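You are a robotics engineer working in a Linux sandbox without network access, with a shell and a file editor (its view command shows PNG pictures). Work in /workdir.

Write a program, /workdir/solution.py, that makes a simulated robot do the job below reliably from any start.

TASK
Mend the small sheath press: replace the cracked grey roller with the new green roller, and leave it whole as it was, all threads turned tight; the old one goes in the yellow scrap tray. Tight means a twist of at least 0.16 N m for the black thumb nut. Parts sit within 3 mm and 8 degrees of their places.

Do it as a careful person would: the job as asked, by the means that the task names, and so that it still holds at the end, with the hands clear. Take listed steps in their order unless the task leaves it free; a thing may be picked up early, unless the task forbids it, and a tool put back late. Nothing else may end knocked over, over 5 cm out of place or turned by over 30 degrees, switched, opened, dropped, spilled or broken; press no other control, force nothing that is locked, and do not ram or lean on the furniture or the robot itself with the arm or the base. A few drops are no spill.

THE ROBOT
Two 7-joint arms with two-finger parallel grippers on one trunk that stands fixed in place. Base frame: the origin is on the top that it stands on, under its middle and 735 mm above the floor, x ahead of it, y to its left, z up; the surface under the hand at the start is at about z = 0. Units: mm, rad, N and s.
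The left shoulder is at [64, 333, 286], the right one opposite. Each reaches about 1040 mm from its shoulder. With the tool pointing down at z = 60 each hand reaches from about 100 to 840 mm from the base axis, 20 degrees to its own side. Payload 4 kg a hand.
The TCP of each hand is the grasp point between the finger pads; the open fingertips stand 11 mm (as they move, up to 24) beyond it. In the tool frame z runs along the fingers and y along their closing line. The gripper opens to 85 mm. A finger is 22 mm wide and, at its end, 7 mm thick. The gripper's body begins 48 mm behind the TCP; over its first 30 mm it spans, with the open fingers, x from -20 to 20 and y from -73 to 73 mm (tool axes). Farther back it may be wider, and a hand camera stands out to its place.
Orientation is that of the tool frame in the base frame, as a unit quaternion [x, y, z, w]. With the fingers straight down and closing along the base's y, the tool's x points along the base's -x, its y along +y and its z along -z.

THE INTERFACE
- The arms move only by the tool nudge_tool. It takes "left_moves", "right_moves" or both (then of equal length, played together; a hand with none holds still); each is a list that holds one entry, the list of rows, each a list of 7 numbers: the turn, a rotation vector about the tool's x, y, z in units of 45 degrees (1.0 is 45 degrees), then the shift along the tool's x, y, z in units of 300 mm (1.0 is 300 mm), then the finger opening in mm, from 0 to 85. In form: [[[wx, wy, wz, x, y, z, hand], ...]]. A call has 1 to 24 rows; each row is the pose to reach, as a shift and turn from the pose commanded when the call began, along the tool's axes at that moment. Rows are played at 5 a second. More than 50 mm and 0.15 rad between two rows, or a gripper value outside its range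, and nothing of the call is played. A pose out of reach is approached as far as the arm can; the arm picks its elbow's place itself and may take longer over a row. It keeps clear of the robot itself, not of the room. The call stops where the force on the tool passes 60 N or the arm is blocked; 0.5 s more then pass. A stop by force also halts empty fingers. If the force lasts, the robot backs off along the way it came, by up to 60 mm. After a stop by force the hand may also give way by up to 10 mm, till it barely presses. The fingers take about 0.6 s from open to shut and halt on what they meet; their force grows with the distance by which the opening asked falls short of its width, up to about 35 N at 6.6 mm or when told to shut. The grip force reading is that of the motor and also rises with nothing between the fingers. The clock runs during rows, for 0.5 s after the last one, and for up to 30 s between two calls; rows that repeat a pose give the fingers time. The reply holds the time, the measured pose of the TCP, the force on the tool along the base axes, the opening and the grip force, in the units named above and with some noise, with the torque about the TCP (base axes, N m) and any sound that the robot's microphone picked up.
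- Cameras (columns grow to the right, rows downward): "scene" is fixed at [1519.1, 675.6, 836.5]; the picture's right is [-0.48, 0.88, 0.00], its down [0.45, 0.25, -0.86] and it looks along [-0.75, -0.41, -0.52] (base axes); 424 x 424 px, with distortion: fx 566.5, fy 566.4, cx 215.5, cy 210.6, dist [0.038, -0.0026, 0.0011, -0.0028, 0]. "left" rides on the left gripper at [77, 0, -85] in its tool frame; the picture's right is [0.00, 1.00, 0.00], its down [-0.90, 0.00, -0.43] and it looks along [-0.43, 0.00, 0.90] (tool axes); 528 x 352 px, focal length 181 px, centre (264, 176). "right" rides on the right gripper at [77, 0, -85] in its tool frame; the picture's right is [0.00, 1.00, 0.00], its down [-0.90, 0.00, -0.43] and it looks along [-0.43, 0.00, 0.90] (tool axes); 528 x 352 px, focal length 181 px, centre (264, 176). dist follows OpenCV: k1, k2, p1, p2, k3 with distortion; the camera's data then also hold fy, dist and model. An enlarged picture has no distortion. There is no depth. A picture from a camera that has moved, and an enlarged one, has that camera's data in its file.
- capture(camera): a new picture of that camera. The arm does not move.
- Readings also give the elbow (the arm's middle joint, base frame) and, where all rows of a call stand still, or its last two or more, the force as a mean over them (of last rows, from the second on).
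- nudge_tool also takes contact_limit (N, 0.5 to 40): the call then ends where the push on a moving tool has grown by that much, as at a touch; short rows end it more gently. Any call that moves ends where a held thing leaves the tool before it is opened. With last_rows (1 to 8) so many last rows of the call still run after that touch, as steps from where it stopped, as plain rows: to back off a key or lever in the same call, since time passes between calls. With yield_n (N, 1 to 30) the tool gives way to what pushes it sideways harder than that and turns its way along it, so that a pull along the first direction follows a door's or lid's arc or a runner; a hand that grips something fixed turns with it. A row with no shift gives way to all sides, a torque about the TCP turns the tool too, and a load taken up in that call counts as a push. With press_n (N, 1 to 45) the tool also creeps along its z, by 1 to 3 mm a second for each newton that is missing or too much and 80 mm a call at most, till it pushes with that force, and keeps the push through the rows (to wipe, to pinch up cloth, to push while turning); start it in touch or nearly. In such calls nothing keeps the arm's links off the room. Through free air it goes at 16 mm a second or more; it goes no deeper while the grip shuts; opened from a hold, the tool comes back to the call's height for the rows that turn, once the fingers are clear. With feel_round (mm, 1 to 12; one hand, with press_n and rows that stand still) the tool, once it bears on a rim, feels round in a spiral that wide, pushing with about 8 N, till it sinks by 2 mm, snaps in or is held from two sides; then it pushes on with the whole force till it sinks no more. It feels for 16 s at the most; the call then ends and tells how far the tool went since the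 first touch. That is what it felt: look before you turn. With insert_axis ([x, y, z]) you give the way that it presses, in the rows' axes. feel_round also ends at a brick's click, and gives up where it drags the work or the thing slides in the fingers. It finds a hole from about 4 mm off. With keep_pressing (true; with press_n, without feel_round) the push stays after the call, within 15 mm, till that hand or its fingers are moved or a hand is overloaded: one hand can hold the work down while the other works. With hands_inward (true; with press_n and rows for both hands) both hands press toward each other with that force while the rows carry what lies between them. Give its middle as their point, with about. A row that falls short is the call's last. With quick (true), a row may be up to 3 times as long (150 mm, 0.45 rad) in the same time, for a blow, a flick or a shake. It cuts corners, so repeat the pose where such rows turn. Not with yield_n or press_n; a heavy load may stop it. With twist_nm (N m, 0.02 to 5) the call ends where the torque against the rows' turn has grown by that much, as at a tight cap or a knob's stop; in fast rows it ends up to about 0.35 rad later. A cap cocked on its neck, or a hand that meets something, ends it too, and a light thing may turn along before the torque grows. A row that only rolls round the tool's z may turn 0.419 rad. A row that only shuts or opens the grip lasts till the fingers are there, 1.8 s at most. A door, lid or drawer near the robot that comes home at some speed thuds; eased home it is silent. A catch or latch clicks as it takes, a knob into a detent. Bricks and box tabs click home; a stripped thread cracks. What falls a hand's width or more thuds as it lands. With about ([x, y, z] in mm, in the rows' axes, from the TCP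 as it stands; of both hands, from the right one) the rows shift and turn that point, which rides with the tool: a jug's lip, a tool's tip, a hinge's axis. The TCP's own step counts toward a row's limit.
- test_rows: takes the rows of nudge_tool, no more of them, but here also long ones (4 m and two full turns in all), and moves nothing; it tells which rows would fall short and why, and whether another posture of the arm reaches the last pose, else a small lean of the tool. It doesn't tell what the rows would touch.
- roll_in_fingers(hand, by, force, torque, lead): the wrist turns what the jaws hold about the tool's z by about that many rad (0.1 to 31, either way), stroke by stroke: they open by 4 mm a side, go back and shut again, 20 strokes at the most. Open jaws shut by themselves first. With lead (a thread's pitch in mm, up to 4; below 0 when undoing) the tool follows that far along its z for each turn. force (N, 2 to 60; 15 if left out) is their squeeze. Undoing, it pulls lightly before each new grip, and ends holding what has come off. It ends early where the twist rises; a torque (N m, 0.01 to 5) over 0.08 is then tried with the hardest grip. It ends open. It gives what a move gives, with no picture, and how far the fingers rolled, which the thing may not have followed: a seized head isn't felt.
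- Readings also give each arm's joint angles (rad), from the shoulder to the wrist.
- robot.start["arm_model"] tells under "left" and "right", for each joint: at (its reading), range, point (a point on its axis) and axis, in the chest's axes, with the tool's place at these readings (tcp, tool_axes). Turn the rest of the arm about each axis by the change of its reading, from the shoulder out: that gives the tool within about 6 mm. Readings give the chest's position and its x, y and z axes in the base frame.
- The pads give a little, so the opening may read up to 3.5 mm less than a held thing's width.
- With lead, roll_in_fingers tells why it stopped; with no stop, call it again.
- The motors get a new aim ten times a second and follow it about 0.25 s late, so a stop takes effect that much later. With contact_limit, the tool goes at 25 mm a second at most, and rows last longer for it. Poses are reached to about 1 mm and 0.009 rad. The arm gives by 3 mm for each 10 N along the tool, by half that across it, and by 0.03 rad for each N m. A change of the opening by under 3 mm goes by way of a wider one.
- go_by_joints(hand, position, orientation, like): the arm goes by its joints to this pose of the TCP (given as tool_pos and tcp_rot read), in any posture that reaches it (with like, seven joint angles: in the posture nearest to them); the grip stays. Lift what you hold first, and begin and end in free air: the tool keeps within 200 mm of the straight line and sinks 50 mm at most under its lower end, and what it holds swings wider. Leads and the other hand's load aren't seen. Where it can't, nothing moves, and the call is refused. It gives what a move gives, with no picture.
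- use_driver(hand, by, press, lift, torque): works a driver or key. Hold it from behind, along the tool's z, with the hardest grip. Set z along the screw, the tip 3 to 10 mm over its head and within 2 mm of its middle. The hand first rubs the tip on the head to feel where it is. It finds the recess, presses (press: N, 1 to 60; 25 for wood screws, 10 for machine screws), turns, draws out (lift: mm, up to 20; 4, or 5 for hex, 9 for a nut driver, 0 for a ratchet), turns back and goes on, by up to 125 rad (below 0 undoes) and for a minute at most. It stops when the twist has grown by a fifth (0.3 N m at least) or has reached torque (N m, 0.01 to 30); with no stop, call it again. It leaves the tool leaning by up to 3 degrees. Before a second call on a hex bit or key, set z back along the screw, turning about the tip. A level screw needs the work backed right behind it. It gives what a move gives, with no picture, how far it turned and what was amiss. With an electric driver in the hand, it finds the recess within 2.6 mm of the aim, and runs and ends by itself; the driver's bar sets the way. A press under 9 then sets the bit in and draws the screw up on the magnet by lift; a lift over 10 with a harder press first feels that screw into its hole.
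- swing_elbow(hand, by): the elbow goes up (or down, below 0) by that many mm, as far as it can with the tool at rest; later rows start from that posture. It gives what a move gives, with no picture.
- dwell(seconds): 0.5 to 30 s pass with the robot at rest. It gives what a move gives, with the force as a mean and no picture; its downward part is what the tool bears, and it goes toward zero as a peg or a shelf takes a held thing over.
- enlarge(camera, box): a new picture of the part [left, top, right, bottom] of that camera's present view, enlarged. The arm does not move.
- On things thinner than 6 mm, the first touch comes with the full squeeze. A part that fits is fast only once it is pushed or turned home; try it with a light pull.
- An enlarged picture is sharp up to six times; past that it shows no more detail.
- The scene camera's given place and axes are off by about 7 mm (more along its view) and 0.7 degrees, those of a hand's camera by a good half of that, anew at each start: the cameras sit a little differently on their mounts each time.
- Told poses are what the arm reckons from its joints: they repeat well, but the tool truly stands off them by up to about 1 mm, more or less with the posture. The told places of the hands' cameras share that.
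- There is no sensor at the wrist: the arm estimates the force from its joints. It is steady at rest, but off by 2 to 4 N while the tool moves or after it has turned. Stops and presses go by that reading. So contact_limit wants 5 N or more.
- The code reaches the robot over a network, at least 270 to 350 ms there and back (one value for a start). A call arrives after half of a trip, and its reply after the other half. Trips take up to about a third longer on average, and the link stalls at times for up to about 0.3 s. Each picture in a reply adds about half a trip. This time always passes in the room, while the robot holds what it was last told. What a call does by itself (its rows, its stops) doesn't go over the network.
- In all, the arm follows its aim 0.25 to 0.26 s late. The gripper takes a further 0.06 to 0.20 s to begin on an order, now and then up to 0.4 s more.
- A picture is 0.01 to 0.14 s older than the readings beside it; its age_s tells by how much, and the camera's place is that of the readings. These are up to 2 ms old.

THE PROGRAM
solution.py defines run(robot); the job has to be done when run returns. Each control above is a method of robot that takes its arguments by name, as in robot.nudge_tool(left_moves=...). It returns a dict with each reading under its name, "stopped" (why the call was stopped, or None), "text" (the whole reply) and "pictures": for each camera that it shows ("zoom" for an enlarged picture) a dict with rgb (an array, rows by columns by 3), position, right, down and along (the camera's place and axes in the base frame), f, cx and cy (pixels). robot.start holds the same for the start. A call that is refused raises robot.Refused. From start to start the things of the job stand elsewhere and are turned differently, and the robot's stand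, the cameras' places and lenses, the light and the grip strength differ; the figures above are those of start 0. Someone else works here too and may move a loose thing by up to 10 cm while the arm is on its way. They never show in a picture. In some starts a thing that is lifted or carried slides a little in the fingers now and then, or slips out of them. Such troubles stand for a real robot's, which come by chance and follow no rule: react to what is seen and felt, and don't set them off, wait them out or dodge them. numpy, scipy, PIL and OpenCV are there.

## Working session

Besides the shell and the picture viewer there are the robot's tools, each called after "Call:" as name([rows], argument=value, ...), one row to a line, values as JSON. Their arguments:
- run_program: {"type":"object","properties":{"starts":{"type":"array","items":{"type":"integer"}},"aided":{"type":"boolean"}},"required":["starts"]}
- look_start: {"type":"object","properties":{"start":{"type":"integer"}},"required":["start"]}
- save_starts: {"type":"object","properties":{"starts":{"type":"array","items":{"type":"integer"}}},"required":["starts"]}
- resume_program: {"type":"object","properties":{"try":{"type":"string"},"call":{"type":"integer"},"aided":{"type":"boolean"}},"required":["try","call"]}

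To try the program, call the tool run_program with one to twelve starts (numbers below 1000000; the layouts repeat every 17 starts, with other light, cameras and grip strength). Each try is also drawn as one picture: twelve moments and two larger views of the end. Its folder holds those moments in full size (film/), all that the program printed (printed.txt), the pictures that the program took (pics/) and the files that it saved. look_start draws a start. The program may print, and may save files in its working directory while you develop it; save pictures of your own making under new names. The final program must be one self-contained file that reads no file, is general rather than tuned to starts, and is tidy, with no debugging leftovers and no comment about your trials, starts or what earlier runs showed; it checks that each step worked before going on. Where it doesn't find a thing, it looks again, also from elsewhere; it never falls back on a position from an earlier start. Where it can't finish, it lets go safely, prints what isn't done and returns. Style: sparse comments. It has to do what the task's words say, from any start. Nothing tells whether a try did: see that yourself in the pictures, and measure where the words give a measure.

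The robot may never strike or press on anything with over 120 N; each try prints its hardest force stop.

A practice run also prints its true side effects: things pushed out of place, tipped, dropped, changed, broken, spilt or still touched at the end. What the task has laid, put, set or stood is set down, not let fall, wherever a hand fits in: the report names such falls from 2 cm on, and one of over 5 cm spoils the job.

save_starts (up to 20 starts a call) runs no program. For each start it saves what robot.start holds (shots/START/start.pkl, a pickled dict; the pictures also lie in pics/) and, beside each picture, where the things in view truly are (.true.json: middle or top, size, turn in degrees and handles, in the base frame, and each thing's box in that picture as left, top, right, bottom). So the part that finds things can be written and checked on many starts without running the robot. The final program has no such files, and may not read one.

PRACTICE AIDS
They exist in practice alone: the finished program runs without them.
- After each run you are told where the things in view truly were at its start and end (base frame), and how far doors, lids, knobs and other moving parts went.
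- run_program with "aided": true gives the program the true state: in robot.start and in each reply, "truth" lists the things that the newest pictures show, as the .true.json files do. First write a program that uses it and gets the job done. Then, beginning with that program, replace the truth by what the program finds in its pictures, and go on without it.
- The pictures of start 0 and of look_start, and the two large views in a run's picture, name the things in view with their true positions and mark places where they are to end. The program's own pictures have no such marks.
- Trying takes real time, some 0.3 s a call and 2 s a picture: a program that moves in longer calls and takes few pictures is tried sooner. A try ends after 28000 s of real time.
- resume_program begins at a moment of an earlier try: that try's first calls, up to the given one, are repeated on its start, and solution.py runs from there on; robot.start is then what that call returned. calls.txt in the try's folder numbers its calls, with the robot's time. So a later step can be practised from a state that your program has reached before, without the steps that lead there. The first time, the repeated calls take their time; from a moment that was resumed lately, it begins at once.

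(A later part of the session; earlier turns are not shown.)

```bash
cd /workdir && cat build.sh && wc -l src/* dev/trace.py && cat src/a_head.py src/b_shapes.py src/c_models.py
```

```text
#!/bin/sh
cd /workdir
cat src/[a-z]_*.py > final.py
if [ "$1" = final ]; then cp final.py solution.py; else cat final.py dev/trace.py $1 > solution.py; fi
python3 -c "import ast;ast.parse(open('solution.py').read())" && wc -l final.py
   70 src/a_head.py
  132 src/b_shapes.py
  139 src/c_models.py
  221 src/d_vision.py
  114 src/e_arm.py
  355 src/f_cell.py
  211 src/g_job.py
   68 dev/trace.py
 1310 total
import copy
import functools
import itertools

import cv2
import numpy as np
from scipy.spatial.transform import Rotation

X, Y, Z = np.eye(3)


def turn(vector):
    return Rotation.from_rotvec(vector).as_matrix()


def turn_vector(matrix):
    return Rotation.from_matrix(matrix).as_rotvec()


def frame(place=(0, 0, 0), axes=np.eye(3)):
    pose = np.eye(4)
    pose[:3, :3], pose[:3, 3] = axes, place
    return pose


def shift(x=0.0, y=0.0, z=0.0):
    return frame((x, y, z))


def spin(axis, degrees):
    return frame(axes=turn(axis * np.radians(degrees)))


def inverse(pose):
    return np.linalg.inv(pose)


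def apply(pose, points):
    return np.asarray(points) @ pose[:3, :3].T + pose[:3, 3]


def norm(vectors):
    return np.linalg.norm(vectors, axis=-1)


def unit(vectors):
    return vectors / (norm(vectors)[..., None] + 1e-12)


def angle(a, b):
    return np.degrees(np.arccos(np.clip(unit(a) @ unit(b), -1, 1)))


def spread(low, high, step):
    count = max(int((high - low) / step), 1)
    return low + (high - low) * (np.arange(count) + 0.5) / count


def grid(step, *halves):
    axes = [np.arange(-(half // step), half // step + 1) * float(step) for half in halves]
    return np.stack(np.meshgrid(*axes), -1).reshape(-1, len(halves))


def sides(*span):
    return [np.multiply(span, sign) for sign in (-1, 1)]


def about(half):
    return -half, half


class Box:
    def __init__(self, x, y, z, colour=None, sharp=True):
        self.low, self.high = np.sort([x, y, z], axis=1).T.astype(float)
        self.colour, self.sharp = colour, sharp

    def edges(self, eye, step):
        for k in range(3):
            i, j = (k + 1) % 3, (k + 2) % 3
            along = spread(self.low[k], self.high[k], step)
            for a, b in itertools.product((self.low[i], self.high[i]), (self.low[j], self.high[j])):
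                points = np.empty((len(along), 3))
                points[:, k], points[:, i], points[:, j] = along, a, b
                yield points, np.tile(np.eye(3)[k], (len(along), 1))

    def entry(self, eye, rays):
        """The part of each ray's length at which it enters the shape, or infinity."""
        a, b = (self.low - eye) / rays, (self.high - eye) / rays
        near, far = np.minimum(a, b).max(1), np.maximum(a, b).min(1)
        return np.where((near < far) & (far > 0), near, np.inf)

    def gap(self, points):
        beyond = np.maximum(self.low - points, points - self.high)
        return norm(np.maximum(beyond, 0)) + np.minimum(beyond.max(-1), 0)


class Rod(Box):
    """A cylinder along the given axis that fills its box."""

    def __init__(self, axis, radius, span, colour=None, at=(0, 0, 0), bore=0, bevel=0.0, sharp=True):
        limits = [np.add(at[k], span if k == axis else (-radius, radius)) for k in range(3)]
        super().__init__(*limits, colour, sharp)
        self.k, self.radius, self.bore, self.bevel = axis, radius, bore, bevel
        self.axis = np.eye(3)[axis]
        self.middle = (self.low + self.high) / 2
        self.half = (self.high - self.low)[axis] / 2

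    def edges(self, eye, step):
        u, v = np.roll(self.axis, 1), np.roll(self.axis, 2)
        rims = [(self.radius - self.bevel / 2, self.half - self.bevel / 2)] + [(self.bore, self.half)] * bool(self.bore)
        for (radius, half), end in itertools.product(rims, (-1, 1)):
            a = spread(0, 2 * np.pi, min(step / radius, 0.6))[:, None]
            yield self.middle + end * half * self.axis + radius * (np.cos(a) * u + np.sin(a) * v), np.cos(a) * v - np.sin(a) * u
        out = (eye - self.middle) * (1 - self.axis)
        if norm(out) > self.radius:
            along = spread(self.bevel - self.half, self.half - self.bevel, step)[:, None] * self.axis
            for side in (-1, 1):
                radial = turn(side * np.arccos(self.radius / norm(out)) * self.axis) @ unit(out)
                yield self.middle + self.radius * radial + along, np.tile(self.axis, (len(along), 1))

    def entry(self, eye, rays):
        start = eye - self.middle
        o, d = start * (1 - self.axis), rays * (1 - self.axis)
        a, b = (d * d).sum(1), d @ o
        square = b * b - a * (o @ o - (self.radius - self.bevel / 2) ** 2)
        root = np.sqrt(np.maximum(square, 0))
        ends = (np.array([[-1], [1]]) * (self.half - self.bevel / 2) - start[self.k]) / rays[:, self.k]
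        near, far = np.maximum((-b - root) / a, ends.min(0)), np.minimum((-b + root) / a, ends.max(0))
        return np.where((square > 0) & (near < far) & (far > 0), near, np.inf)

    def gap(self, points):
        local = points - self.middle
        beyond = np.stack([norm(local * (1 - self.axis)) - self.radius, abs(local[..., self.k]) - self.half], -1)
        return norm(np.maximum(beyond, 0)) + np.minimum(beyond.max(-1), 0)


class Seam(Box):
    """A line on a surface: a box with no thickness."""

    def edges(self, eye, step):
        length = norm(self.high - self.low)
        along = spread(0, length, step)[:, None]
        tangent = (self.high - self.low) / length
        yield self.low + along * tangent, np.tile(tangent, (len(along), 1))


@functools.lru_cache(None)
def skeleton(shapes):
    lines = [points for shape in shapes for eye in 1e4 * np.eye(3) for points, _ in shape.edges(eye, 6)]
    return np.unique(np.concatenate(lines).round(1), axis=0)


class Thing:
    def __init__(self, shapes, pose):
        self.shapes, self.pose = shapes, pose

    @property
    def place(self):
        return self.pose[:3, 3]

    @property
    def points(self):
        return apply(self.pose, skeleton(tuple(self.shapes)))

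    def at(self, pose):
        twin = copy.copy(self)
        twin.pose = pose
        return twin

    def entry(self, eye, points):
        back = inverse(self.pose)
        eye = apply(back, eye)
        rays = apply(back, points) - eye + 1e-7
        return np.array([shape.entry(eye, rays) for shape in self.shapes])

    def hides(self, eye, points):
        return (1 - self.entry(eye, points).min(0)) * norm(points - eye) > 0.5

    def edges(self, eye, step):
        local_eye = apply(inverse(self.pose), eye)
        pairs = [pair for shape in self.shapes if shape.sharp for pair in shape.edges(local_eye, step)]
        points, tangents = (np.concatenate(column) for column in zip((np.empty((0, 3)),) * 2, *pairs))
        points, tangents = apply(self.pose, points), tangents @ self.pose[:3, :3].T
        shown = ~self.hides(eye, points)
        return points[shown], tangents[shown]

    def gap(self, points):
        local = apply(inverse(self.pose), points)
        return np.min([shape.gap(local) for shape in self.shapes], axis=0)

    def clear_of(self, others, margin):
        mine = self.points
        low, high = mine.min(0) - margin - 5, mine.max(0) + margin + 5
        for other in others:
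            theirs = other.points
            if (theirs.min(0) > high).any() or (theirs.max(0) < low).any():
                continue
            theirs = theirs[((theirs > low) & (theirs < high)).all(1)]
            if other.gap(mine).min() < margin or self.gap(theirs).min(initial=margin) < margin:
                return False
        return True


# The press's frame has its origin on the work board, x along the rollers and the feed table towards +y.
STUD_X, SLOT_X, STUD_TOP, FRAME_TOP = 115, 78, 172, 117.7
PRESS = (
    [Box(x, y, (12, FRAME_TOP), 'blue') for x in sides(72.2, 83.8) for y in sides(12, 31.8)]
    + [Box(x, y, (102, FRAME_TOP), 'blue') for x in sides(84.2, 104.2) for y in sides(22.3, 31.8)]
    + [Box(x, about(31.8), (102, FRAME_TOP), 'blue') for x in sides(104.2, 125.8)]
    + [Box(about(109), about(49.8), (0, 12), 'blue'), Box(about(71), (24, 74), (74.6, 75.6), 'steel')]
    + [Rod(2, 4, (FRAME_TOP, STUD_TOP), at=(x, 0, 0), bevel=1) for x in about(STUD_X)]
    + [Rod(0, 20, about(66), 'steel', at=(0, 0, 56), bevel=1.5)]
)
FITTED_PARTS = (
    [Box(about(132), about(13), (151.5, 161.5), 'steel'), Rod(0, 20, about(66), 'grey', at=(0, 0, 96))]
    + [Rod(2, 14.6, (167, 178), 'black', at=(x, 0, 0)) for x in about(STUD_X)]
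)
BOARD = Box((-415, 385), (-136, 199), (-12, 0), 'board')
GROUND = [BOARD, Box((-500, 600), (-300, 210), (-40, -12))]
CRANK_AND_CHOCKS = [Rod(0, 48, (-182, -126), at=(0, 0, 56)), Box(about(120), about(62), (0, 12))]
PEGS = [Box(x, y, (0, 22)) for x in ((278, 286), (306, 314)) for y in sides(73, 81)]
DOWN = spin(X, 180)


class Part(Thing):
    """A loose thing. Upright, it has its z up and its origin `base` above the ground.

    It is gripped along its y, where it is `width` wide, with the TCP `grip` above its origin.
    On its way down to its seat it first meets the press with its origin at the height `mouth`."""

    offset = 0
    slack = (3, 3, 1, 1.5, 1.5, 5)

    def __init__(self, name, seat=None, spot=None):
        self.name, self.seat, self.spot = name, seat, spot
        self.pose = None

    def rests(self):
        """The ways in which it may lie on level ground."""
        return [spin(Z, yaw) @ shift(z=self.base) for yaw in range(0, 180, self.yaw_step)]

    def twins(self):
        """The changes of its frame that leave it looking the same."""
        return [np.eye(4), spin(Z, 180)]

    def grasp(self, lean=0, along=0, shallow=0):
        """A place of the tool in its frame."""
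        contact = max(self.grip - 18, 0)
        return shift(self.offset + along, 0, contact) @ spin(Y, lean) @ shift(z=self.grip - contact + shallow) @ DOWN

    def grasps(self):
        return [(abs(lean) / 10, self.grasp(lean)) for lean in range(-60, 61, 10)]


class Nut(Part):
    shapes = [Rod(2, 14.6, (-3, 8), 'black', bore=4), Rod(2, 9, (-8, -3), sharp=False)]
    width, grip, base, yaw_step, mouth = 29.5, 18.5, 8, 180, STUD_TOP + 8
    slack = (3, 3, 1, 1.5, 1.5, 0)
    pitch, thread_start = 1.25, 177.6

    def twins(self):
        return [spin(Z, yaw) for yaw in range(0, 360, 15)]


class Spring(Part):
    shapes = [Rod(2, 10.8, about(10), 'red', bore=5, bevel=1)]
    width, grip, base, yaw_step, mouth = 21.6, 20, 10, 180, 158
    slack, twins = Nut.slack, Nut.twins


class Bar(Part):
    shapes = [Box(about(132), about(13), about(4.9), 'steel')] + [Rod(2, 5.2, about(4.9), at=(x, 0, 0)) for x in about(STUD_X)]
    width, grip, base, yaw_step, mouth = 26, 20.8, 5, 3, STUD_TOP + 5
    slack = (3, 3, 1, 2, 0.5, 2)
    offset = 22  # This brings one of its holes under the camera.

    def grasps(self):
        return [(abs(lean) / 10 + abs(along) / 20, self.grasp(lean, along))
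                for lean in range(-40, 41, 10) for along in range(-80, 41, 20)]


class Block(Part):
    bare = (
        [Box(x, about(15.9), (5, 26), 'brass') for x in sides(7.1, 10.6)]
        + [Box(about(7.1), about(10.2), (0, 26), 'brass'), Rod(2, 3.5, (26, 42.5), 'brass')]
    )
    shapes = sprung = bare + [Rod(2, 11.5, (26, 46), 'red', sharp=False)]
    width, grip, base, yaw_step, mouth = 32, 38.2, 0, 15, FRAME_TOP
    slack = (3, 3, 1, 4, 4, 5)
    spring_seat = shift(z=36)


class Roller(Part):
    width, grip, base, yaw_step, mouth = 40, 14, 20, 5, FRAME_TOP + 10
    slack = (3, 3, 3, 0, 4, 3)

    def __init__(self, colour, seat, spot):
        super().__init__(f'{colour} roller', seat, spot)
        self.shapes = [Rod(0, 19.9, about(66), colour, bevel=1.5), Rod(0, 13, about(71.2)), Rod(0, 9.9, about(83.5))]

    def twins(self):
        return [twin @ spin(X, roll) for twin in super().twins() for roll in range(-36, 37, 3)]

    def grasps(self):
        return [(abs(lean) / 30 + (along / 20) ** 2 + shallow / 2, self.grasp(lean, along, shallow))
                for lean in range(-45, 46, 5) for along in range(-45, 46, 15) for shallow in (0, 3, 5)]


class Tray(Part):
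    shapes = (
        [Box(about(92), about(107), (0, 4), 'yellow', sharp=False)]
        + [Box(x, about(110), (0, 30), 'yellow') for x in sides(92, 95)]
        + [Box(about(95), y, (0, 30), 'yellow') for y in sides(107, 110)]
    )
    base, yaw_step, floor = 0, 4, 4


def fingertip(opening):
    return np.interp(opening, [0, 20, 30, 45, 60, 72, 85], [23.7, 23.8, 23.4, 21.6, 18.7, 15.5, 10.9])


@functools.lru_cache(None)
def hand(opening):
    half, tip = opening / 2, fingertip(opening)
    boxes = [(about(11), y, (tip - 37.3, tip - 3)) for y in sides(half, half + 6.6)]
    boxes += [(about(8), y, (tip - 3, tip)) for y in sides(half, half + 6.6)]
    boxes += [(about(7.5), y, (tip - 37.3, tip - 8)) for y in sides(half + 6.6, half + 14)]
    boxes += [(about(14), y, (-48, tip - 36)) for y in sides(half + 3, half + 31)]
    boxes += [(about(20), about(73), (-80, -48)), (about(42), about(45), (-300, -62)), ((40, 100), about(25), (-120, -72))]
    return Thing([Box(*limits, sharp=False) for limits in boxes], np.eye(4))


def pad_seams(opening):
    half, tip = opening / 2, fingertip(opening)
    seams = []
    for sign in (-1, 1):
        inner, rubber, outer = sign * (half + np.array([0, 1.6, 6.6]))
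        seams += [Seam((x, x), (y, y), (tip - 37.3, tip - 5)) for x, y in ((11, rubber), (11, outer), (-10.9, inner))]
        seams += [Seam(about(7), (inner, inner), (tip, tip)), Seam((11, 11), (rubber, outer), (tip - 37.3, tip - 37.3))]
    return seams
```

```bash
cd /workdir && cat src/d_vision.py src/e_arm.py
```

```text
LENS = frame((76.8, 0, -85), np.array([[0, 1, 0], [-0.9026, 0, -0.4305], [-0.4305, 0, 0.9026]]).T)
PICTURE, FOCAL = np.array([528, 352]), 180.8

# Ranges of log(red / green), log(blue / green) and log(green), all relative to the work board.
COLOURS = {
    'blue': ((-0.6, -0.15), (0.25, 0.8), (-2.2, 0.1)),
    'green': ((-1.2, -0.4), (-0.8, -0.1), (-1.8, 0.4)),
    'red': ((0.65, 1.7), (-0.7, 0.3), (-2.8, -0.3)),
    'yellow': ((0.08, 0.32), (-1.9, -0.65), (-1.5, 0.5)),
    'brass': ((-0.05, 0.6), (-1.8, -0.45), (-2.2, 0.4)),
    'black': ((-0.1, 0.2), (-0.2, 0.3), (-3.5, -0.85)),
    'grey': ((-0.03, 0.12), (-0.08, 0.15), (-1.5, -0.2)),
    'steel': ((-0.12, 0.05), (0.03, 0.25), (-0.9, 0.8)),
    'board': ((-0.06, 0.08), (-0.14, 0.07), (-0.9, 0.6)),
}


class View:
    """An undistorted picture from the hand's camera."""

    mount = np.eye(4)
    white = np.array([170.0, 153, 123])

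    def __init__(self, picture, opening):
        self.rgb = np.asarray(picture['rgb'], np.float32)
        self.tone = np.sqrt(self.rgb + 4)
        self.f, self.centre = picture['f'], np.array([picture['cx'], picture['cy']]) - 0.5
        axes = np.array([picture['right'], picture['down'], picture['along']]).T
        self.told = frame(picture['position'], Rotation.from_matrix(axes).as_matrix())
        self.tool = self.told @ inverse(LENS)
        self.hand = Thing(hand(round(opening)).shapes[:-1], self.tool)
        self.maps = {}

    @property
    def camera(self):
        return self.told @ View.mount

    @property
    def eye(self):
        return self.camera[:3, 3]

    def pixels(self, points):
        local = apply(inverse(self.camera), points)
        return self.centre + self.f * local[..., :2] / np.maximum(local[..., 2:], 1)

    def within(self, pixels):
        return ((pixels > 3) & (pixels < np.array(self.rgb.shape[1::-1]) - 4)).all(-1)

    def scale(self, point):
        return self.f / max(apply(inverse(self.camera), point)[2], 40)

    def sample(self, image, points):
        pixels = np.float32(self.pixels(points)).reshape(len(points), -1, 2)
        return cv2.remap(image, pixels, None, cv2.INTER_LINEAR).reshape(points.shape[:-1] + image.shape[2:])

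    def shown(self, points, others):
        keep = self.within(self.pixels(points))
        for other in [*others, self.hand]:
            keep[keep] = ~other.hides(self.eye, points[keep])
        return keep

    def outline(self, thing, others):
        """The thing's visible edge points, with their pixels and their normals in the picture."""
        scale = self.scale(thing.place)
        points, tangents = thing.edges(self.eye, np.clip(5 / scale, 1, 5))
        pixels = self.pixels(points)
        along = self.pixels(points + 0.1 * tangents) - pixels
        keep = self.shown(points, others) & (norm(along) > 0.02 * scale)
        return points[keep], pixels[keep], unit(along[keep]) @ [[0, 1], [-1, 0]]

    def surface(self, thing, others):
        """Visible points on the thing's faces, with the colour that each should have."""
        corners = self.pixels(thing.points).clip(0, self.rgb.shape[1::-1])
        low, high = corners.min(0), corners.max(0) + 1
        pixels = (low + high) / 2 + grid(np.sqrt(np.prod(high - low) / 400), *(high - low) / 2)
        ends = apply(self.camera, np.c_[(pixels - self.centre) / self.f, np.ones(len(pixels))])
        entries = thing.entry(self.eye, ends)
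        colours = np.array([shape.colour or '' for shape in thing.shapes])[entries.argmin(0)]
        hit = np.isfinite(entries.min(0)) & (colours != '')
        points = self.eye + (ends[hit] - self.eye) * entries.min(0)[hit, None]
        keep = self.shown(points, others)
        return points[keep], colours[hit][keep]

    def colour_map(self, colour):
        if colour not in self.maps:
            red, green, blue = np.log((cv2.GaussianBlur(self.rgb, None, 1) + 4) / (View.white + 4)).transpose(2, 0, 1)
            excess = 0
            for value, (low, high) in zip((red - green, blue - green, green), COLOURS[colour]):
                excess += (np.maximum(np.maximum(low - value, value - high), 0) / (0.15 * (high - low))) ** 2
            self.maps[colour] = np.float32(np.exp(-excess))
        return self.maps[colour]

    def edge_map(self, blur):
        """Edge strength by doubled direction, spread over so many pixels."""
        key = round(2 * np.log2(max(blur, 1)))
        if key not in self.maps:
            tone = cv2.GaussianBlur(self.tone, None, 0.8)
            gx, gy = (cv2.Sobel(tone, -1, *order, ksize=3, scale=0.25) for order in ((1, 0), (0, 1)))
            field = np.stack([(gx * gx - gy * gy).sum(2), (2 * gx * gy).sum(2)], -1)
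            field /= norm(field)[..., None] + 0.6 ** 2
            self.maps[key] = cv2.GaussianBlur(field, None, 2 ** (key / 2)) * 2 ** (key / 2) * 0.7
        return self.maps[key]

    def find_edges(self, pixels, normals, reach):
        """For each point, the way along its normal to the likeliest edge nearby, and that edge's strength."""
        half = int(2.5 * reach) + 4
        offsets = np.arange(-half, half + 1)
        line = pixels[:, None] + offsets[:, None] * normals[:, None]
        along = normals[:, None, ::-1] * [1, -1]
        profile = np.mean([cv2.remap(self.tone, np.float32(line + k * along), None, cv2.INTER_LINEAR, None, cv2.BORDER_REPLICATE)
                           for k in (-2, -1, 0, 1, 2)], axis=0)
        slope = norm(profile[:, 2:] - profile[:, :-2])
        left, middle, right = slope[:, :-2], slope[:, 1:-1], slope[:, 2:]
        where = offsets[2:-2] + (0.5 * (right - left) / np.maximum(2 * middle - left - right, 1e-6)).clip(-1, 1)
        strength = np.where((middle >= left) & (middle > right), middle ** 2 / (middle ** 2 + 0.5 ** 2), 0)
        best = np.argmax(strength * np.exp(-0.5 * (where / reach) ** 2), axis=1)[:, None]
        return np.take_along_axis(where, best, 1)[:, 0], np.take_along_axis(strength, best, 1)[:, 0]

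    def edge_scores(self, thing, shifts, step, others):
        points, _, normals = self.outline(thing, others)
        if len(points) < 8:
            return np.zeros(len(shifts))
        some = slice(None, None, len(points) // 120 + 1)
        points, (nx, ny) = points[some], normals[some].T
        found = self.sample(self.edge_map(0.5 * step * self.scale(thing.place)), points + shifts[:, None])
        return (found[..., 0] @ (nx * nx - ny * ny) + found[..., 1] @ (2 * nx * ny)) / len(points)

    def colour_scores(self, thing, shifts, others):
        points, colours = self.surface(thing, others)
        some = slice(None, None, len(points) // (60 if len(shifts) > 1 else 400) + 1)
        points, colours = points[some], colours[some]
        total = np.zeros(len(shifts))
        for colour in set(colours):
            total += self.sample(self.colour_map(colour), points[colours == colour] + shifts[:, None]).sum(1)
        return total / max(len(points), 1)

    def match(self, thing, others):
        """How well the thing's outline and colours agree with the picture, from 0 to 1."""
        points, pixels, normals = self.outline(thing, others)
        if len(points) < 12:
            return 0.0
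        reach = max(0.5 * self.scale(thing.place), 1.2)
        offset, strength = self.find_edges(pixels, normals, reach)
        edges = np.mean(strength * np.exp(-0.5 * (offset / reach) ** 2))
        return edges * min(1, 0.3 + self.colour_scores(thing, np.zeros((1, 3)), others)[0])

    def guesses(self, thing, poses, shifts, step, others, count):
        """The best few of the poses, each tried at all the shifts."""
        ranked = []
        for pose in poses:
            trial = thing.at(pose)
            scores = self.edge_scores(trial, shifts, step, others) * (0.3 + self.colour_scores(trial, shifts, others))
            for _ in range(count):
                best = scores.argmax()
                ranked.append((scores[best], frame(shifts[best]) @ pose))
                scores[norm(shifts - shifts[best]) < 3 * step] = -1
        chosen = []
        for _, pose in sorted(ranked, key=lambda entry: -entry[0]):
            if all(norm(apply(pose, 20 * np.eye(3)) - apply(other, 20 * np.eye(3))).max() > 3 * step for other in chosen):
                chosen.append(pose)
            if len(chosen) == count:
                break
        return chosen

    def likely(self, thing, shifts):
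        """Those of the shifts that put the thing's middle most among its colour."""
        middle, breadth = thing.points.mean(0), np.ptp(skeleton(tuple(thing.shapes)), axis=0)[:2].min()
        spread_out = cv2.GaussianBlur(self.colour_map(thing.shapes[0].colour), None, 0.2 * breadth * self.scale(middle))
        amount = self.sample(spread_out, middle + shifts)
        best = np.argsort(-amount)[:2500]
        return shifts[best[amount[best] > 0.08]]

    def refine(self, thing, poses, shifts, step, slack, others, count=2):
        """The match and pose of the best fit found round the given poses."""
        trials = [thing.at(pose) for pose in self.guesses(thing, poses, shifts, step, others, count)]
        for trial in trials:
            fit([self], [trial], [slack], others, reach=step)
        return max(((self.match(trial, others), trial.pose) for trial in trials), key=lambda entry: entry[0])


def fit(views, things, slacks, others, reach, mount_slack=(0,) * 6, pads=()):
    """Moves the things, and the camera on its mount, so that their edges lie on those in the views.

    A slack holds the expected errors along and about a thing's own axes, in mm and degrees.
    Pads are pairs of a view and the finger pads in it."""
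    slack = np.ravel(np.array([*slacks, mount_slack]) * [1, 1, 1, *np.radians([1, 1, 1])])
    stiffness = 1 / np.maximum(slack, 1e-6) ** 2
    total = np.zeros(len(slack))
    sightings = [(view, thing, k) for view in views for k, thing in enumerate(things)]
    sightings += [(view, thing, len(things)) for view, thing in pads]
    for width in [*np.geomspace(reach, 0.4, 6), 0.4, 0.4]:
        rows, errors, weights = [np.zeros((0, len(slack)))], [[]], [[]]
        for view, thing, k in sightings:
            points, pixels, normals = view.outline(thing, [*things[:k], *things[k + 1:], *others])
            if not len(points):
                continue
            scale = view.scale(points.mean(0))
            offset, strength = view.find_edges(pixels, normals, max(width * scale, 1.2))
            local = apply(inverse(view.camera), points)
            pull = np.c_[normals, -(normals * local[:, :2]).sum(1) / local[:, 2]] * view.f / local[:, 2:]
            push = pull @ view.camera[:3, :3].T @ thing.pose[:3, :3]
            row = np.zeros((len(points), len(slack)))
            row[:, 6 * k:6 * k + 6] = np.c_[push, np.cross(apply(inverse(thing.pose), points), push)]
            row[:, -6:] = -np.c_[pull, np.cross(local, pull)]
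            noise = max(0.8 * width * scale, 0.8)
            rows.append(row / noise)
            errors.append(offset / noise)
            weights.append(strength / 4)
        rows, errors, weights = np.concatenate(rows), np.concatenate(errors), np.concatenate(weights)
        step = np.zeros(len(slack))
        for _ in range(4):
            weighted = rows.T * weights / (1 + (errors - rows @ step) ** 2) ** 2
            step = np.linalg.solve(weighted @ rows + np.diag(stiffness), weighted @ errors - stiffness * total)
        total += step
        *changes, mount_change = [frame(part[:3], turn(part[3:])) for part in step.reshape(-1, 6)]
        for thing, change in zip(things, changes):
            thing.pose = thing.pose @ change
        if any(mount_slack):
            View.mount = View.mount @ mount_change


class Trouble(Exception):
    """A step has not worked."""


def between(start, end, roll, step):
    """Poses from start to end, for a last joint that begins at roll and is to end near the middle of its range."""
    change = start[:3, :3].T @ end[:3, :3]
    axis = np.cross(Z, change[:, 2])
    swing = unit(axis) * np.arctan2(norm(axis), change[2, 2])
    rest = turn(-swing) @ change
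    twist = np.arctan2(rest[1, 0], rest[0, 0])
    if abs(twist) > 0.6:
        twist = (twist + roll + np.pi) % (2 * np.pi) - np.pi - roll
    way = end[:3, 3] - start[:3, 3]
    count = int(max(norm(way) / step, np.hypot(twist, norm(swing)) / 0.135)) + 1
    return [frame(start[:3, 3] + way * k, start[:3, :3] @ turn(swing * k) @ turn(Z * twist * k))
            for k in np.arange(1, count + 1) / count]


class Arm:
    def __init__(self, robot, side, reading):
        self.robot, self.side = robot, side
        self.take_up(reading)
        self.opening = min(self.width, 85)
        model = robot.start['arm_model'][side]
        shoulder, elbow, wrist = np.array(model['point'])[[1, 3, 5]]
        self.shoulder = reading['chest position'] + shoulder @ np.array(reading['chest axes'])
        self.links = norm(elbow - shoulder), norm(wrist - elbow), norm(model['tcp'] - wrist)

    def read(self, name):
        return np.array(self.reading[f'{self.side}_{name}'], float)

    @property
    def pose(self):
        return frame(self.read('tool_pos'), Rotation.from_quat(self.read('tcp_rot')).as_matrix())

    @property
    def width(self):
        return float(self.read('grip_width'))

    def take_up(self, reading):
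        """Goes on from a pose that the robot chose."""
        self.reading = reading
        self.aim, self.readings = self.pose, 1

    def reaches(self, poses):
        upper, fore, tool = self.links
        along = poses[..., :3, 2]
        stretch = poses[..., :3, 3] - tool * along - self.shoulder
        length = norm(stretch)
        slope = np.arccos(np.clip((fore ** 2 + length ** 2 - upper ** 2) / (2 * fore * length), -1, 1))
        bend = np.arccos((unit(stretch) * along).sum(-1)) - 0.6 * slope
        return (length > 245) & (length < upper + fore - 6) & (bend < 1.97)

    def path(self, start, end, step):
        return between(start, end, self.read('joint angles')[6], step)

    def play(self, poses, **options):
        """Runs through the poses, and tells why it stopped short if it did."""
        for first in range(0, len(poses), 22):
            part = poses[first:first + 22]
            changes = [inverse(self.aim) @ pose for pose in part]
            rows = [[*turn_vector(change[:3, :3]) / (np.pi / 4), *change[:3, 3] / 300, self.opening] for change in changes]
            self.reading = self.robot.nudge_tool(**{f'{self.side}_moves': [np.array(rows).tolist()]}, **options)
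            stop = self.reading['stopped'] or 'out of reach' in self.reading['text'] and 'out of reach'
            if stop and "row's line" in stop:
                line = [pose for pair in zip([self.aim, *part], part) for pose in self.path(*pair, 0.2)]
                self.aim = min(line, key=lambda pose: norm(pose[:3, 3] - self.read('tool_pos')))
            elif stop or 'press_n' in options:
                self.take_up(self.reading)
            else:
                self.aim = part[-1]
            if stop:
                return stop
        return None

    def sweep(self, poses):
        """Moves through free air, where the readings also tell what pose is being commanded."""
        stop = self.play(poses)
        if stop:
            raise Trouble(f'a move was stopped ({stop})')
        self.readings += 1
        error = inverse(self.aim) @ self.pose
        self.aim = self.aim @ frame(error[:3, 3] / self.readings, turn(turn_vector(error[:3, :3]) / self.readings))

    def move(self, pose, step=40):
        self.sweep(self.path(self.aim, pose, step))

    def probe(self, pose, force, step=4):
        """Moves gently, and tells whether something was met."""
        return bool(self.play(self.path(self.aim, pose, step), contact_limit=force))

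    def grip(self, opening):
        self.opening = opening
        self.play([self.aim])

    def roll(self, **settings):
        self.take_up(self.robot.roll_in_fingers(hand=self.side, **settings))
        stop = self.reading['stopped'] or ''
        self.opening = 0 if 'still held' in stop else self.width
        return stop

    def look(self, points=None):
        """A view enlarged on the points, or of all that the camera shows."""
        size, middle = PICTURE, PICTURE / 2
        if points is not None:
            local = apply(inverse(self.pose @ LENS @ View.mount), points)
            pixels = (middle + FOCAL * local[:, :2] / np.maximum(local[:, 2:], 1)).clip(0, PICTURE)
            size = PICTURE * np.clip((np.ptp(pixels, axis=0) / PICTURE).max(), 1 / 6, 1)
            middle = ((pixels.min(0) + pixels.max(0)) / 2).clip(size / 2, PICTURE - size / 2)
        box = np.r_[middle - size / 2, middle + size / 2].round().astype(int).tolist()
        return View(self.robot.enlarge(camera=self.side, box=box)['pictures']['zoom'], self.width)
```

```bash
cd /workdir && cat src/f_cell.py
```

```text
GOOD_MATCH = 0.45
HOVER = 55
HELD_SLACK = (3, 0.4, 3, 0.7, 5, 0.7)
FIRST_LOOKS = ((520, 220, 380), (480, 20, 400), (480, 420, 380))
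POSTURE = (0.5, 0.3, 0.5, 1.3, -0.2, 1.5, 0)
BOARD_LOOKS = ((300, 20), (120, 130), (-120, 130), (-300, 20), (-100, -90), (130, -90), (430, 20))


def raised(pose, by):
    return shift(z=by) @ pose


def padded(points, margin):
    return np.concatenate([points - margin, points + margin])


class Cell:
    """The arm and what it knows of its work place: looking, planning, picking up and setting down."""

    def __init__(self, robot, parts):
        self.robot, self.parts = robot, parts
        self.arm = self.press = self.held = self.hold = None

    def others(self, part=None):
        return [self.press] + [other for other in self.parts if other is not part and other.pose is not None]

    def obstacles(self, part=None):
        return [Thing(shapes, self.press.pose) for shapes in (GROUND, CRANK_AND_CHOCKS, PEGS)] + self.others(part)

    def on_press(self, pose):
        return inverse(self.press.pose) @ pose

    def look(self, points=None):
        view = self.arm.look(points)
        if self.held:
            self.held.pose = view.tool @ self.hold
        return view

    def get_ready(self):
        """Takes the right hand out of the way, finds the press and calibrates the left hand's camera on it."""
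        right = Arm(self.robot, 'right', self.robot.start)
        right.play(right.path(right.aim, shift(-40, -260, max(400 - right.aim[2, 3], 0)) @ right.aim, 40))
        self.arm = Arm(self.robot, 'left', right.reading)
        pads = []
        for place in FIRST_LOOKS:
            self.arm.take_up(self.robot.go_by_joints(hand='left', position=list(place), orientation=[1, 0, 0, 0], like=list(POSTURE)))
            pads = pads or self.calibrate_on_pads()
            if self.find_press():
                return self.measure_press(pads)
        raise Trouble('the press was not found')

    def calibrate_on_pads(self):
        pads = []
        for opening in (45, 85):
            self.arm.grip(opening)
            self.arm.grip(opening)
            for sign in (-1, 1):
                pad = apply(self.arm.pose, [0, sign * (opening / 2 + 3), fingertip(opening) - 18])
                view = self.look(padded(pad[None], 22))
                view.hand = Thing(pad_seams(self.arm.width), view.tool)
                pads.append((view, view.hand))
        shifts = grid(1.5, 13.5, 13.5, 15)
        scores = sum(view.edge_scores(pad, shifts @ view.told[:3, :3].T, 1.5, []) for view, pad in pads)
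        View.mount = frame(-shifts[scores.argmax()])
        fit([], [], [], [], 1.5, (3, 3, 3, 0.3, 0.3, 0.3), pads)
        return pads

    def find_press(self):
        view = self.look()
        whole = Thing(PRESS + FITTED_PARTS, shift(*view.tool[:2, 3], 12))
        shifts = view.likely(whole, grid(6, 330, 330, 0))
        if not len(shifts):
            return False
        for pose in view.guesses(whole, [whole.pose @ spin(Z, yaw) for yaw in range(0, 360, 6)], shifts, 6, [], 4):
            zoom = self.look(padded(whole.at(pose).points, 15))
            poses = [pose @ spin(Z, yaw + flip) for yaw in range(-6, 7, 2) for flip in (0, 180)]
            match, pose = zoom.refine(whole, poses, grid(2, 12, 12, 4), 2, (3, 3, 3, 0, 0, 2), [])
            if match > GOOD_MATCH:
                self.press = Thing(PRESS, pose)
                outward = pose[:3, 0] @ (pose[:3, 3] - self.arm.shoulder) > 0
                self.facing = (pose @ spin(Z, 0 if outward else 180) @ DOWN)[:3, :3]
                return True
        return False

    def measure_press(self, pads):
        fitted = [part for part in self.parts if part.name in FITTED]
        for part in fitted:
            part.pose = self.press.pose @ part.seat
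        views = []
        for x, height, yaw in ((0, 280, 90), (0, 280, -90), (0, 280, 0), (STUD_X, 235, 0), (-STUD_X, 235, 0)):
            self.travel(frame(apply(self.press.pose, [x, 0, height]), turn(Z * np.radians(yaw)) @ self.facing))
            near = norm(self.press.points - apply(self.press.pose, [x, 0, 130])) < (60 if x else 200)
            views.append(self.look(padded(self.press.points[near], 25)))
        board = apply(self.press.pose, grid(10, 150, 130, 0) + [0, 50, 0])
        View.white = np.median(np.concatenate([view.sample(view.rgb, board[view.shown(board, self.others())]) for view in views[:3]]), axis=0)
        for view in views:
            view.maps.clear()
        clues = [part for part in fitted if isinstance(part, (Nut, Bar))]
        rest = [part for part in fitted if part not in clues]
        for reach in (3, 1):
            fit(views, [self.press, *clues], [(3, 3, 3, 0, 0, 2)] + [part.slack for part in clues], rest, reach,
                (1, 1, 1, 0.4, 0.4, 0.4), pads)
        if min(view.match(self.press, fitted) for view in views) < 0.8 * GOOD_MATCH:
            raise Trouble('the press could not be measured')
        for part in fitted:
            part.pose = self.press.pose @ part.seat

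    def free(self, tool, margin):
        if not self.arm.reaches(tool):
            return False
        moving = [hand(round(max(self.arm.width, self.arm.opening))).at(tool)]
        if self.held:
            moving.append(self.held.at(tool @ self.hold))
        return all(thing.clear_of(self.obstacles(self.held), margin) for thing in moving)

    def lifted(self, tool, height):
        lack = max(height - self.on_press(tool)[2, 3], 0)
        straight_up = raised(tool, lack)
        return straight_up if self.arm.reaches(straight_up) else tool @ shift(z=lack / min(tool[2, 2], -0.5))

    def travel(self, goal):
        """Goes up, across and down, as low as is clear of everything."""
        arm = self.arm
        for margin, height in itertools.product((12, 5), (0, 70, 100, 140, 180, 210, 240, 270)):
            start, end = self.lifted(arm.aim, height), self.lifted(goal, height)
            if all(self.free(pose, margin) for pose in [start] + arm.path(start, end, 15)):
                legs = [leg for leg in ((arm.aim, start), (start, end), (end, goal)) if not np.allclose(*leg)]
                arm.sweep([pose for leg in legs for pose in arm.path(*leg, 30 if self.held else 45)] or [goal])
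                return self.check_grip()
        raise Trouble('there is no clear way')

    def vantage(self, point, distance, yaw=0):
        axis = np.cross(unit((point - self.arm.shoulder) * [1, 1, 0]), Z)
        poses = [frame(point, turn(axis * np.radians(lean)) @ turn(Z * np.radians(yaw)) @ self.facing) @ shift(z=-distance)
                 for lean in range(0, 61, 3)]
        return next((pose for pose in poses if self.arm.reaches(pose @ shift(z=15)) and self.free(pose, 15)), None)

    def track(self, part, reach=10):
        """Measures the part where it is thought to be, and tells whether it is there."""
        view = self.look(padded(part.points, reach))
        turns = [spin(Z, yaw) for yaw in (-part.yaw_step, 0, part.yaw_step)] if part.slack[5] else [np.eye(4)]
        tilts = [spin(Y, tilt) for tilt in ((-10, 0, 10) if isinstance(part, Block) else (0,))]
        poses = [part.pose @ a @ b for a in turns for b in tilts]
        match, pose = view.refine(part, poses, grid(2, reach, reach, 0), 2, part.slack, self.others(part))
        if match > GOOD_MATCH:
            part.pose = pose
        return match > GOOD_MATCH

    def scan(self, part, point):
        """Searches the present view round the point for the part."""
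        view = self.look()
        step = 5 if isinstance(part, Tray) else 3
        places = point * [1, 1, 0] + self.press.place * Z + grid(step, 190, 190, 0)
        floors = [self.obstacles()[0]] + [other for other in self.others(part) if isinstance(other, Tray)]
        sky = point + 1e6 * Z
        places[:, 2] += (1 - np.min([floor.entry(sky, places).min(0) for floor in floors], axis=0)).clip(-2e-5) * 1e6
        taken = np.min([other.gap(places + 12 * Z) for other in self.others(part)], axis=0) < 5
        middle = frame(point * [1, 1, 0] + self.press.place * Z, self.press.pose[:3, :3])
        poses = [middle @ rest for rest in part.rests()]
        shifts = view.likely(part.at(poses[0]), places[~taken] - middle[:3, 3])
        found = view.guesses(part, poses, shifts, step, [], 4) if len(shifts) else []
        before = part.pose
        for part.pose in found:
            if self.track(part, 8):
                return True
        part.pose = before
        return False

    def seek(self, part, first=None):
        """Looks for the part, first where it was and then all over the board."""
        points = [apply(self.press.pose, [x, y, 0]) for x, y in BOARD_LOOKS]
        first = apply(self.press.pose, [*first, 0]) if part.pose is None else part.place
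        first = first * [1, 1, 0] + self.press.place * Z
        looks = [(first, 0), (first, 80), (first, -80)] + [(point, 0) for point in sorted(points, key=lambda point: norm(point - first))]
        for point, yaw in looks:
            poses = [self.vantage(point, distance, yaw) for distance in (190, 250)]
            poses = [pose for pose in poses if pose is not None]
            if poses:
                self.arm.opening = 85
                self.travel(poses[0])
                if self.scan(part, point):
                    return
        raise Trouble(f'the {part.name} was not found')

    def awkward(self, tools):
        """A cost for leaning the tool and for turning the wrist far."""
        lean = np.degrees(np.arccos(np.clip(-tools[..., 2, 2], -1, 1)))
        yaw = np.degrees(np.arccos(np.clip(unit(tools[..., :3, 0] * [1, 1, 0]) @ self.facing[:, 0], -1, 1)))
        return lean / 8 + yaw / 100 + 100 * (yaw > 140)

    def fits(self, part, tool, opening):
        """Whether the open hand can come to the tool's pose and shut on the part there."""
        obstacles = self.obstacles(part)
        return (all(self.arm.reaches(tool @ shift(z=-back)) for back in (0, HOVER))
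                and hand(round(part.width)).at(tool).clear_of(obstacles, 1)
                and all(hand(opening).at(tool @ shift(z=-back)).clear_of([*obstacles, part], 1.5) for back in (0, 15, 35, HOVER)))

    def levelled(self, part):
        """The part's pose, set upright about the place of the grip if it leans only a little."""
        pose, pivot = part.pose, shift(z=max(part.grip - 18, 0))
        if angle(pose[:3, 2], Z) > 7:
            return pose
        lean = np.cross(pose[:3, 2], Z) @ pose[:3, :3]
        return pose @ pivot @ frame(axes=turn(lean)) @ inverse(pivot)

    def plan_grasp(self, part):
        costs, grasps = (np.array(column) for column in zip(*part.grasps()))
        twins = np.array(part.twins())
        tools = self.levelled(part) @ twins[:, None] @ grasps
        costs = (costs + self.awkward(tools))[..., None] + [0, 1]
        costs[~self.arm.reaches(tools)] = np.inf
        for twin, grasp, tight in zip(*np.unravel_index(np.argsort(costs, axis=None), costs.shape)):
            if costs[twin, grasp, tight] > 100:
                break
            opening = round(part.width + (9 if tight else 16))
            if self.fits(part, tools[twin, grasp], opening):
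                return twins[twin], grasps[grasp], opening
        raise Trouble(f'the {part.name} cannot be gripped where it lies')

    def approach(self, part):
        """Brings the open fingers round the part."""
        for _ in range(5):
            twin, grasp, self.arm.opening = self.plan_grasp(part)
            planned = self.levelled(part) @ twin @ grasp
            self.travel(planned @ shift(z=-HOVER))
            if not self.track(part):
                self.seek(part)
                continue
            tool = self.levelled(part) @ twin @ grasp
            if norm(tool[:3, 3] - planned[:3, 3]) < 6 and self.fits(part, tool, self.arm.opening):
                part.pose = part.pose @ twin
                self.arm.move(tool @ shift(z=-35))
                self.arm.probe(tool, 10)
                if norm(self.arm.pose[:3, 3] - tool[:3, 3]) > 3:
                    raise Trouble(f'the fingers met something at the {part.name}')
                return
        raise Trouble(f'the {part.name} does not stay in its place')

    def pick(self, part):
        self.approach(part)
        self.gape = self.arm.opening
        self.arm.grip(0)
        if abs(self.arm.width - part.width + 0.5) > 3:
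            raise Trouble(f'the fingers missed the {part.name}')
        self.take(part, inverse(self.arm.pose) @ part.pose)

    def take(self, part, hold):
        """Lifts the gripped part clear."""
        hold[1, 3] = 0
        self.held = part
        self.hold = frame(hold[:3, 3], turn(np.cross(hold[:3, 1], -Y)) @ hold[:3, :3])
        self.lift()
        self.check_hold()

    def lift(self):
        part = self.held
        x, y, z = self.on_press(self.arm.pose @ self.hold)[:3, 3]
        rise = part.mouth + 14 - z if abs(x) < 140 and abs(y) < 40 else 35
        goal = raised(self.arm.aim, max(rise, 5))
        for force in (12, 20, 25):
            stopped = self.arm.probe(goal, force, 5)
            self.check_grip()
            if not stopped:
                return
        raise Trouble(f'the {part.name} is stuck')

    def check_grip(self):
        if self.held and self.arm.width < self.held.width - 6:
            part, self.held = self.held, None
            part.pose = self.arm.pose @ self.hold
            raise Trouble(f'the {part.name} has slipped out')

    def check_hold(self):
        """Measures how the part sits in the fingers."""
        part = self.held
        points = part.at(self.arm.pose @ self.hold).points
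        views = [self.look(padded(points, 8))]
        ahead = apply(inverse(self.arm.pose), points)[:, 0]
        if ahead.max() > 50:
            views.append(self.look(padded(points[ahead > min(ahead.max(), 105) - 35], 8)))
        pivot = shift(z=max(part.grip - 18, 0))
        slack = np.multiply(HELD_SLACK, np.array(part.slack) > 0)
        for reach, leans in ((4, [0]), (16, range(-30, 31, 5))):
            poses = [part.pose @ pivot @ spin(Y, lean) @ inverse(pivot) for lean in leans]
            shifts = grid(2, reach, 0, reach) @ views[0].tool[:3, :3].T
            match, pose = views[0].refine(part, poses, shifts, 2, slack, [])
            if match > GOOD_MATCH + (0.1 if reach < 10 else 0):
                part.pose = pose
                fit(views, [part], [slack], [], 1.5)
                self.hold = inverse(views[0].tool) @ part.pose
                return
        raise Trouble(f'the {part.name} does not sit in the fingers as it should')

    def tool_for(self, pose):
        """The handiest pose of the tool that gives the held part this pose."""
        tools = [pose @ twin @ inverse(self.hold) for twin in Part.twins(self.held)]
        return min(tools, key=self.awkward)

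    def room_at(self, pose):
        """Whether the held part can be set down so, leaving room to grip it and its neighbours."""
        part, tool = self.held, self.tool_for(pose)
        there, loose = part.at(pose), self.obstacles(part)[1:]
        hands = [hand(round(other.width + 16)).at(other.pose @ other.grasp()) for other in self.others(part)[1:]
                 if not isinstance(other, Tray) and other.place[2] < self.press.place[2] + 30]
        plain = min([pose @ twin @ part.grasp() for twin in Part.twins(part)], key=self.awkward)
        return (there.clear_of(loose, 12) and there.clear_of(hands, 5)
                and all(self.arm.reaches(raised(pose, up)) for pose in (tool, plain) for up in (0, HOVER))
                and all(hand(round(part.width + 16)).at(pose).clear_of(loose, 7) for pose in (tool, plain)))

    def free_spot(self, view=None):
        part = self.held
        offsets = grid(10, 500, 300)
        for x, y in part.spot + offsets[np.argsort(norm(offsets))]:
            pose = self.press.pose @ shift(x, y, part.base)
            half = np.ptp(skeleton(tuple(part.shapes)), axis=0) / 2
            foot = grid(4, half[0] + 8, half[1] + 22, 0) + [x, y, -1]
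            if BOARD.gap(foot).max() > 0 or not self.room_at(pose):
                continue
            if view:
                foot = apply(self.press.pose, foot + Z)
                foot = foot[view.shown(foot, self.others())]
                if len(foot) and np.mean(view.sample(view.colour_map('board'), foot) < 0.2) > 0.06:
                    continue
            return pose
        raise Trouble(f'there is no room for the {part.name}')

    def park(self):
        """Stands the held part on a bare place of the board."""
        self.travel(raised(self.tool_for(self.free_spot()), HOVER))
        self.set_down(self.free_spot(self.look()))

    def set_down(self, pose):
        self.travel(raised(self.tool_for(pose), 20))
        self.check_hold()
        tool = self.tool_for(pose)
        self.arm.move(raised(tool, 8))
        self.arm.probe(raised(tool, -1.5), 8, 3)
        self.check_grip()
        if self.arm.pose[2, 3] - tool[2, 3] > 3:
            raise Trouble(f'the {self.held.name} met something on its way down')
        self.let_go()

    def let_go(self):
        part, self.held = self.held, None
        part.pose = self.arm.pose @ self.hold
        self.arm.grip(part.width + 12)
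        self.back_off()
        if not self.track(part):
            self.seek(part)

    def back_off(self):
        self.arm.probe(self.arm.aim @ shift(z=-20), 15, 5)
        self.arm.move(self.arm.aim @ shift(z=20 - HOVER))
```

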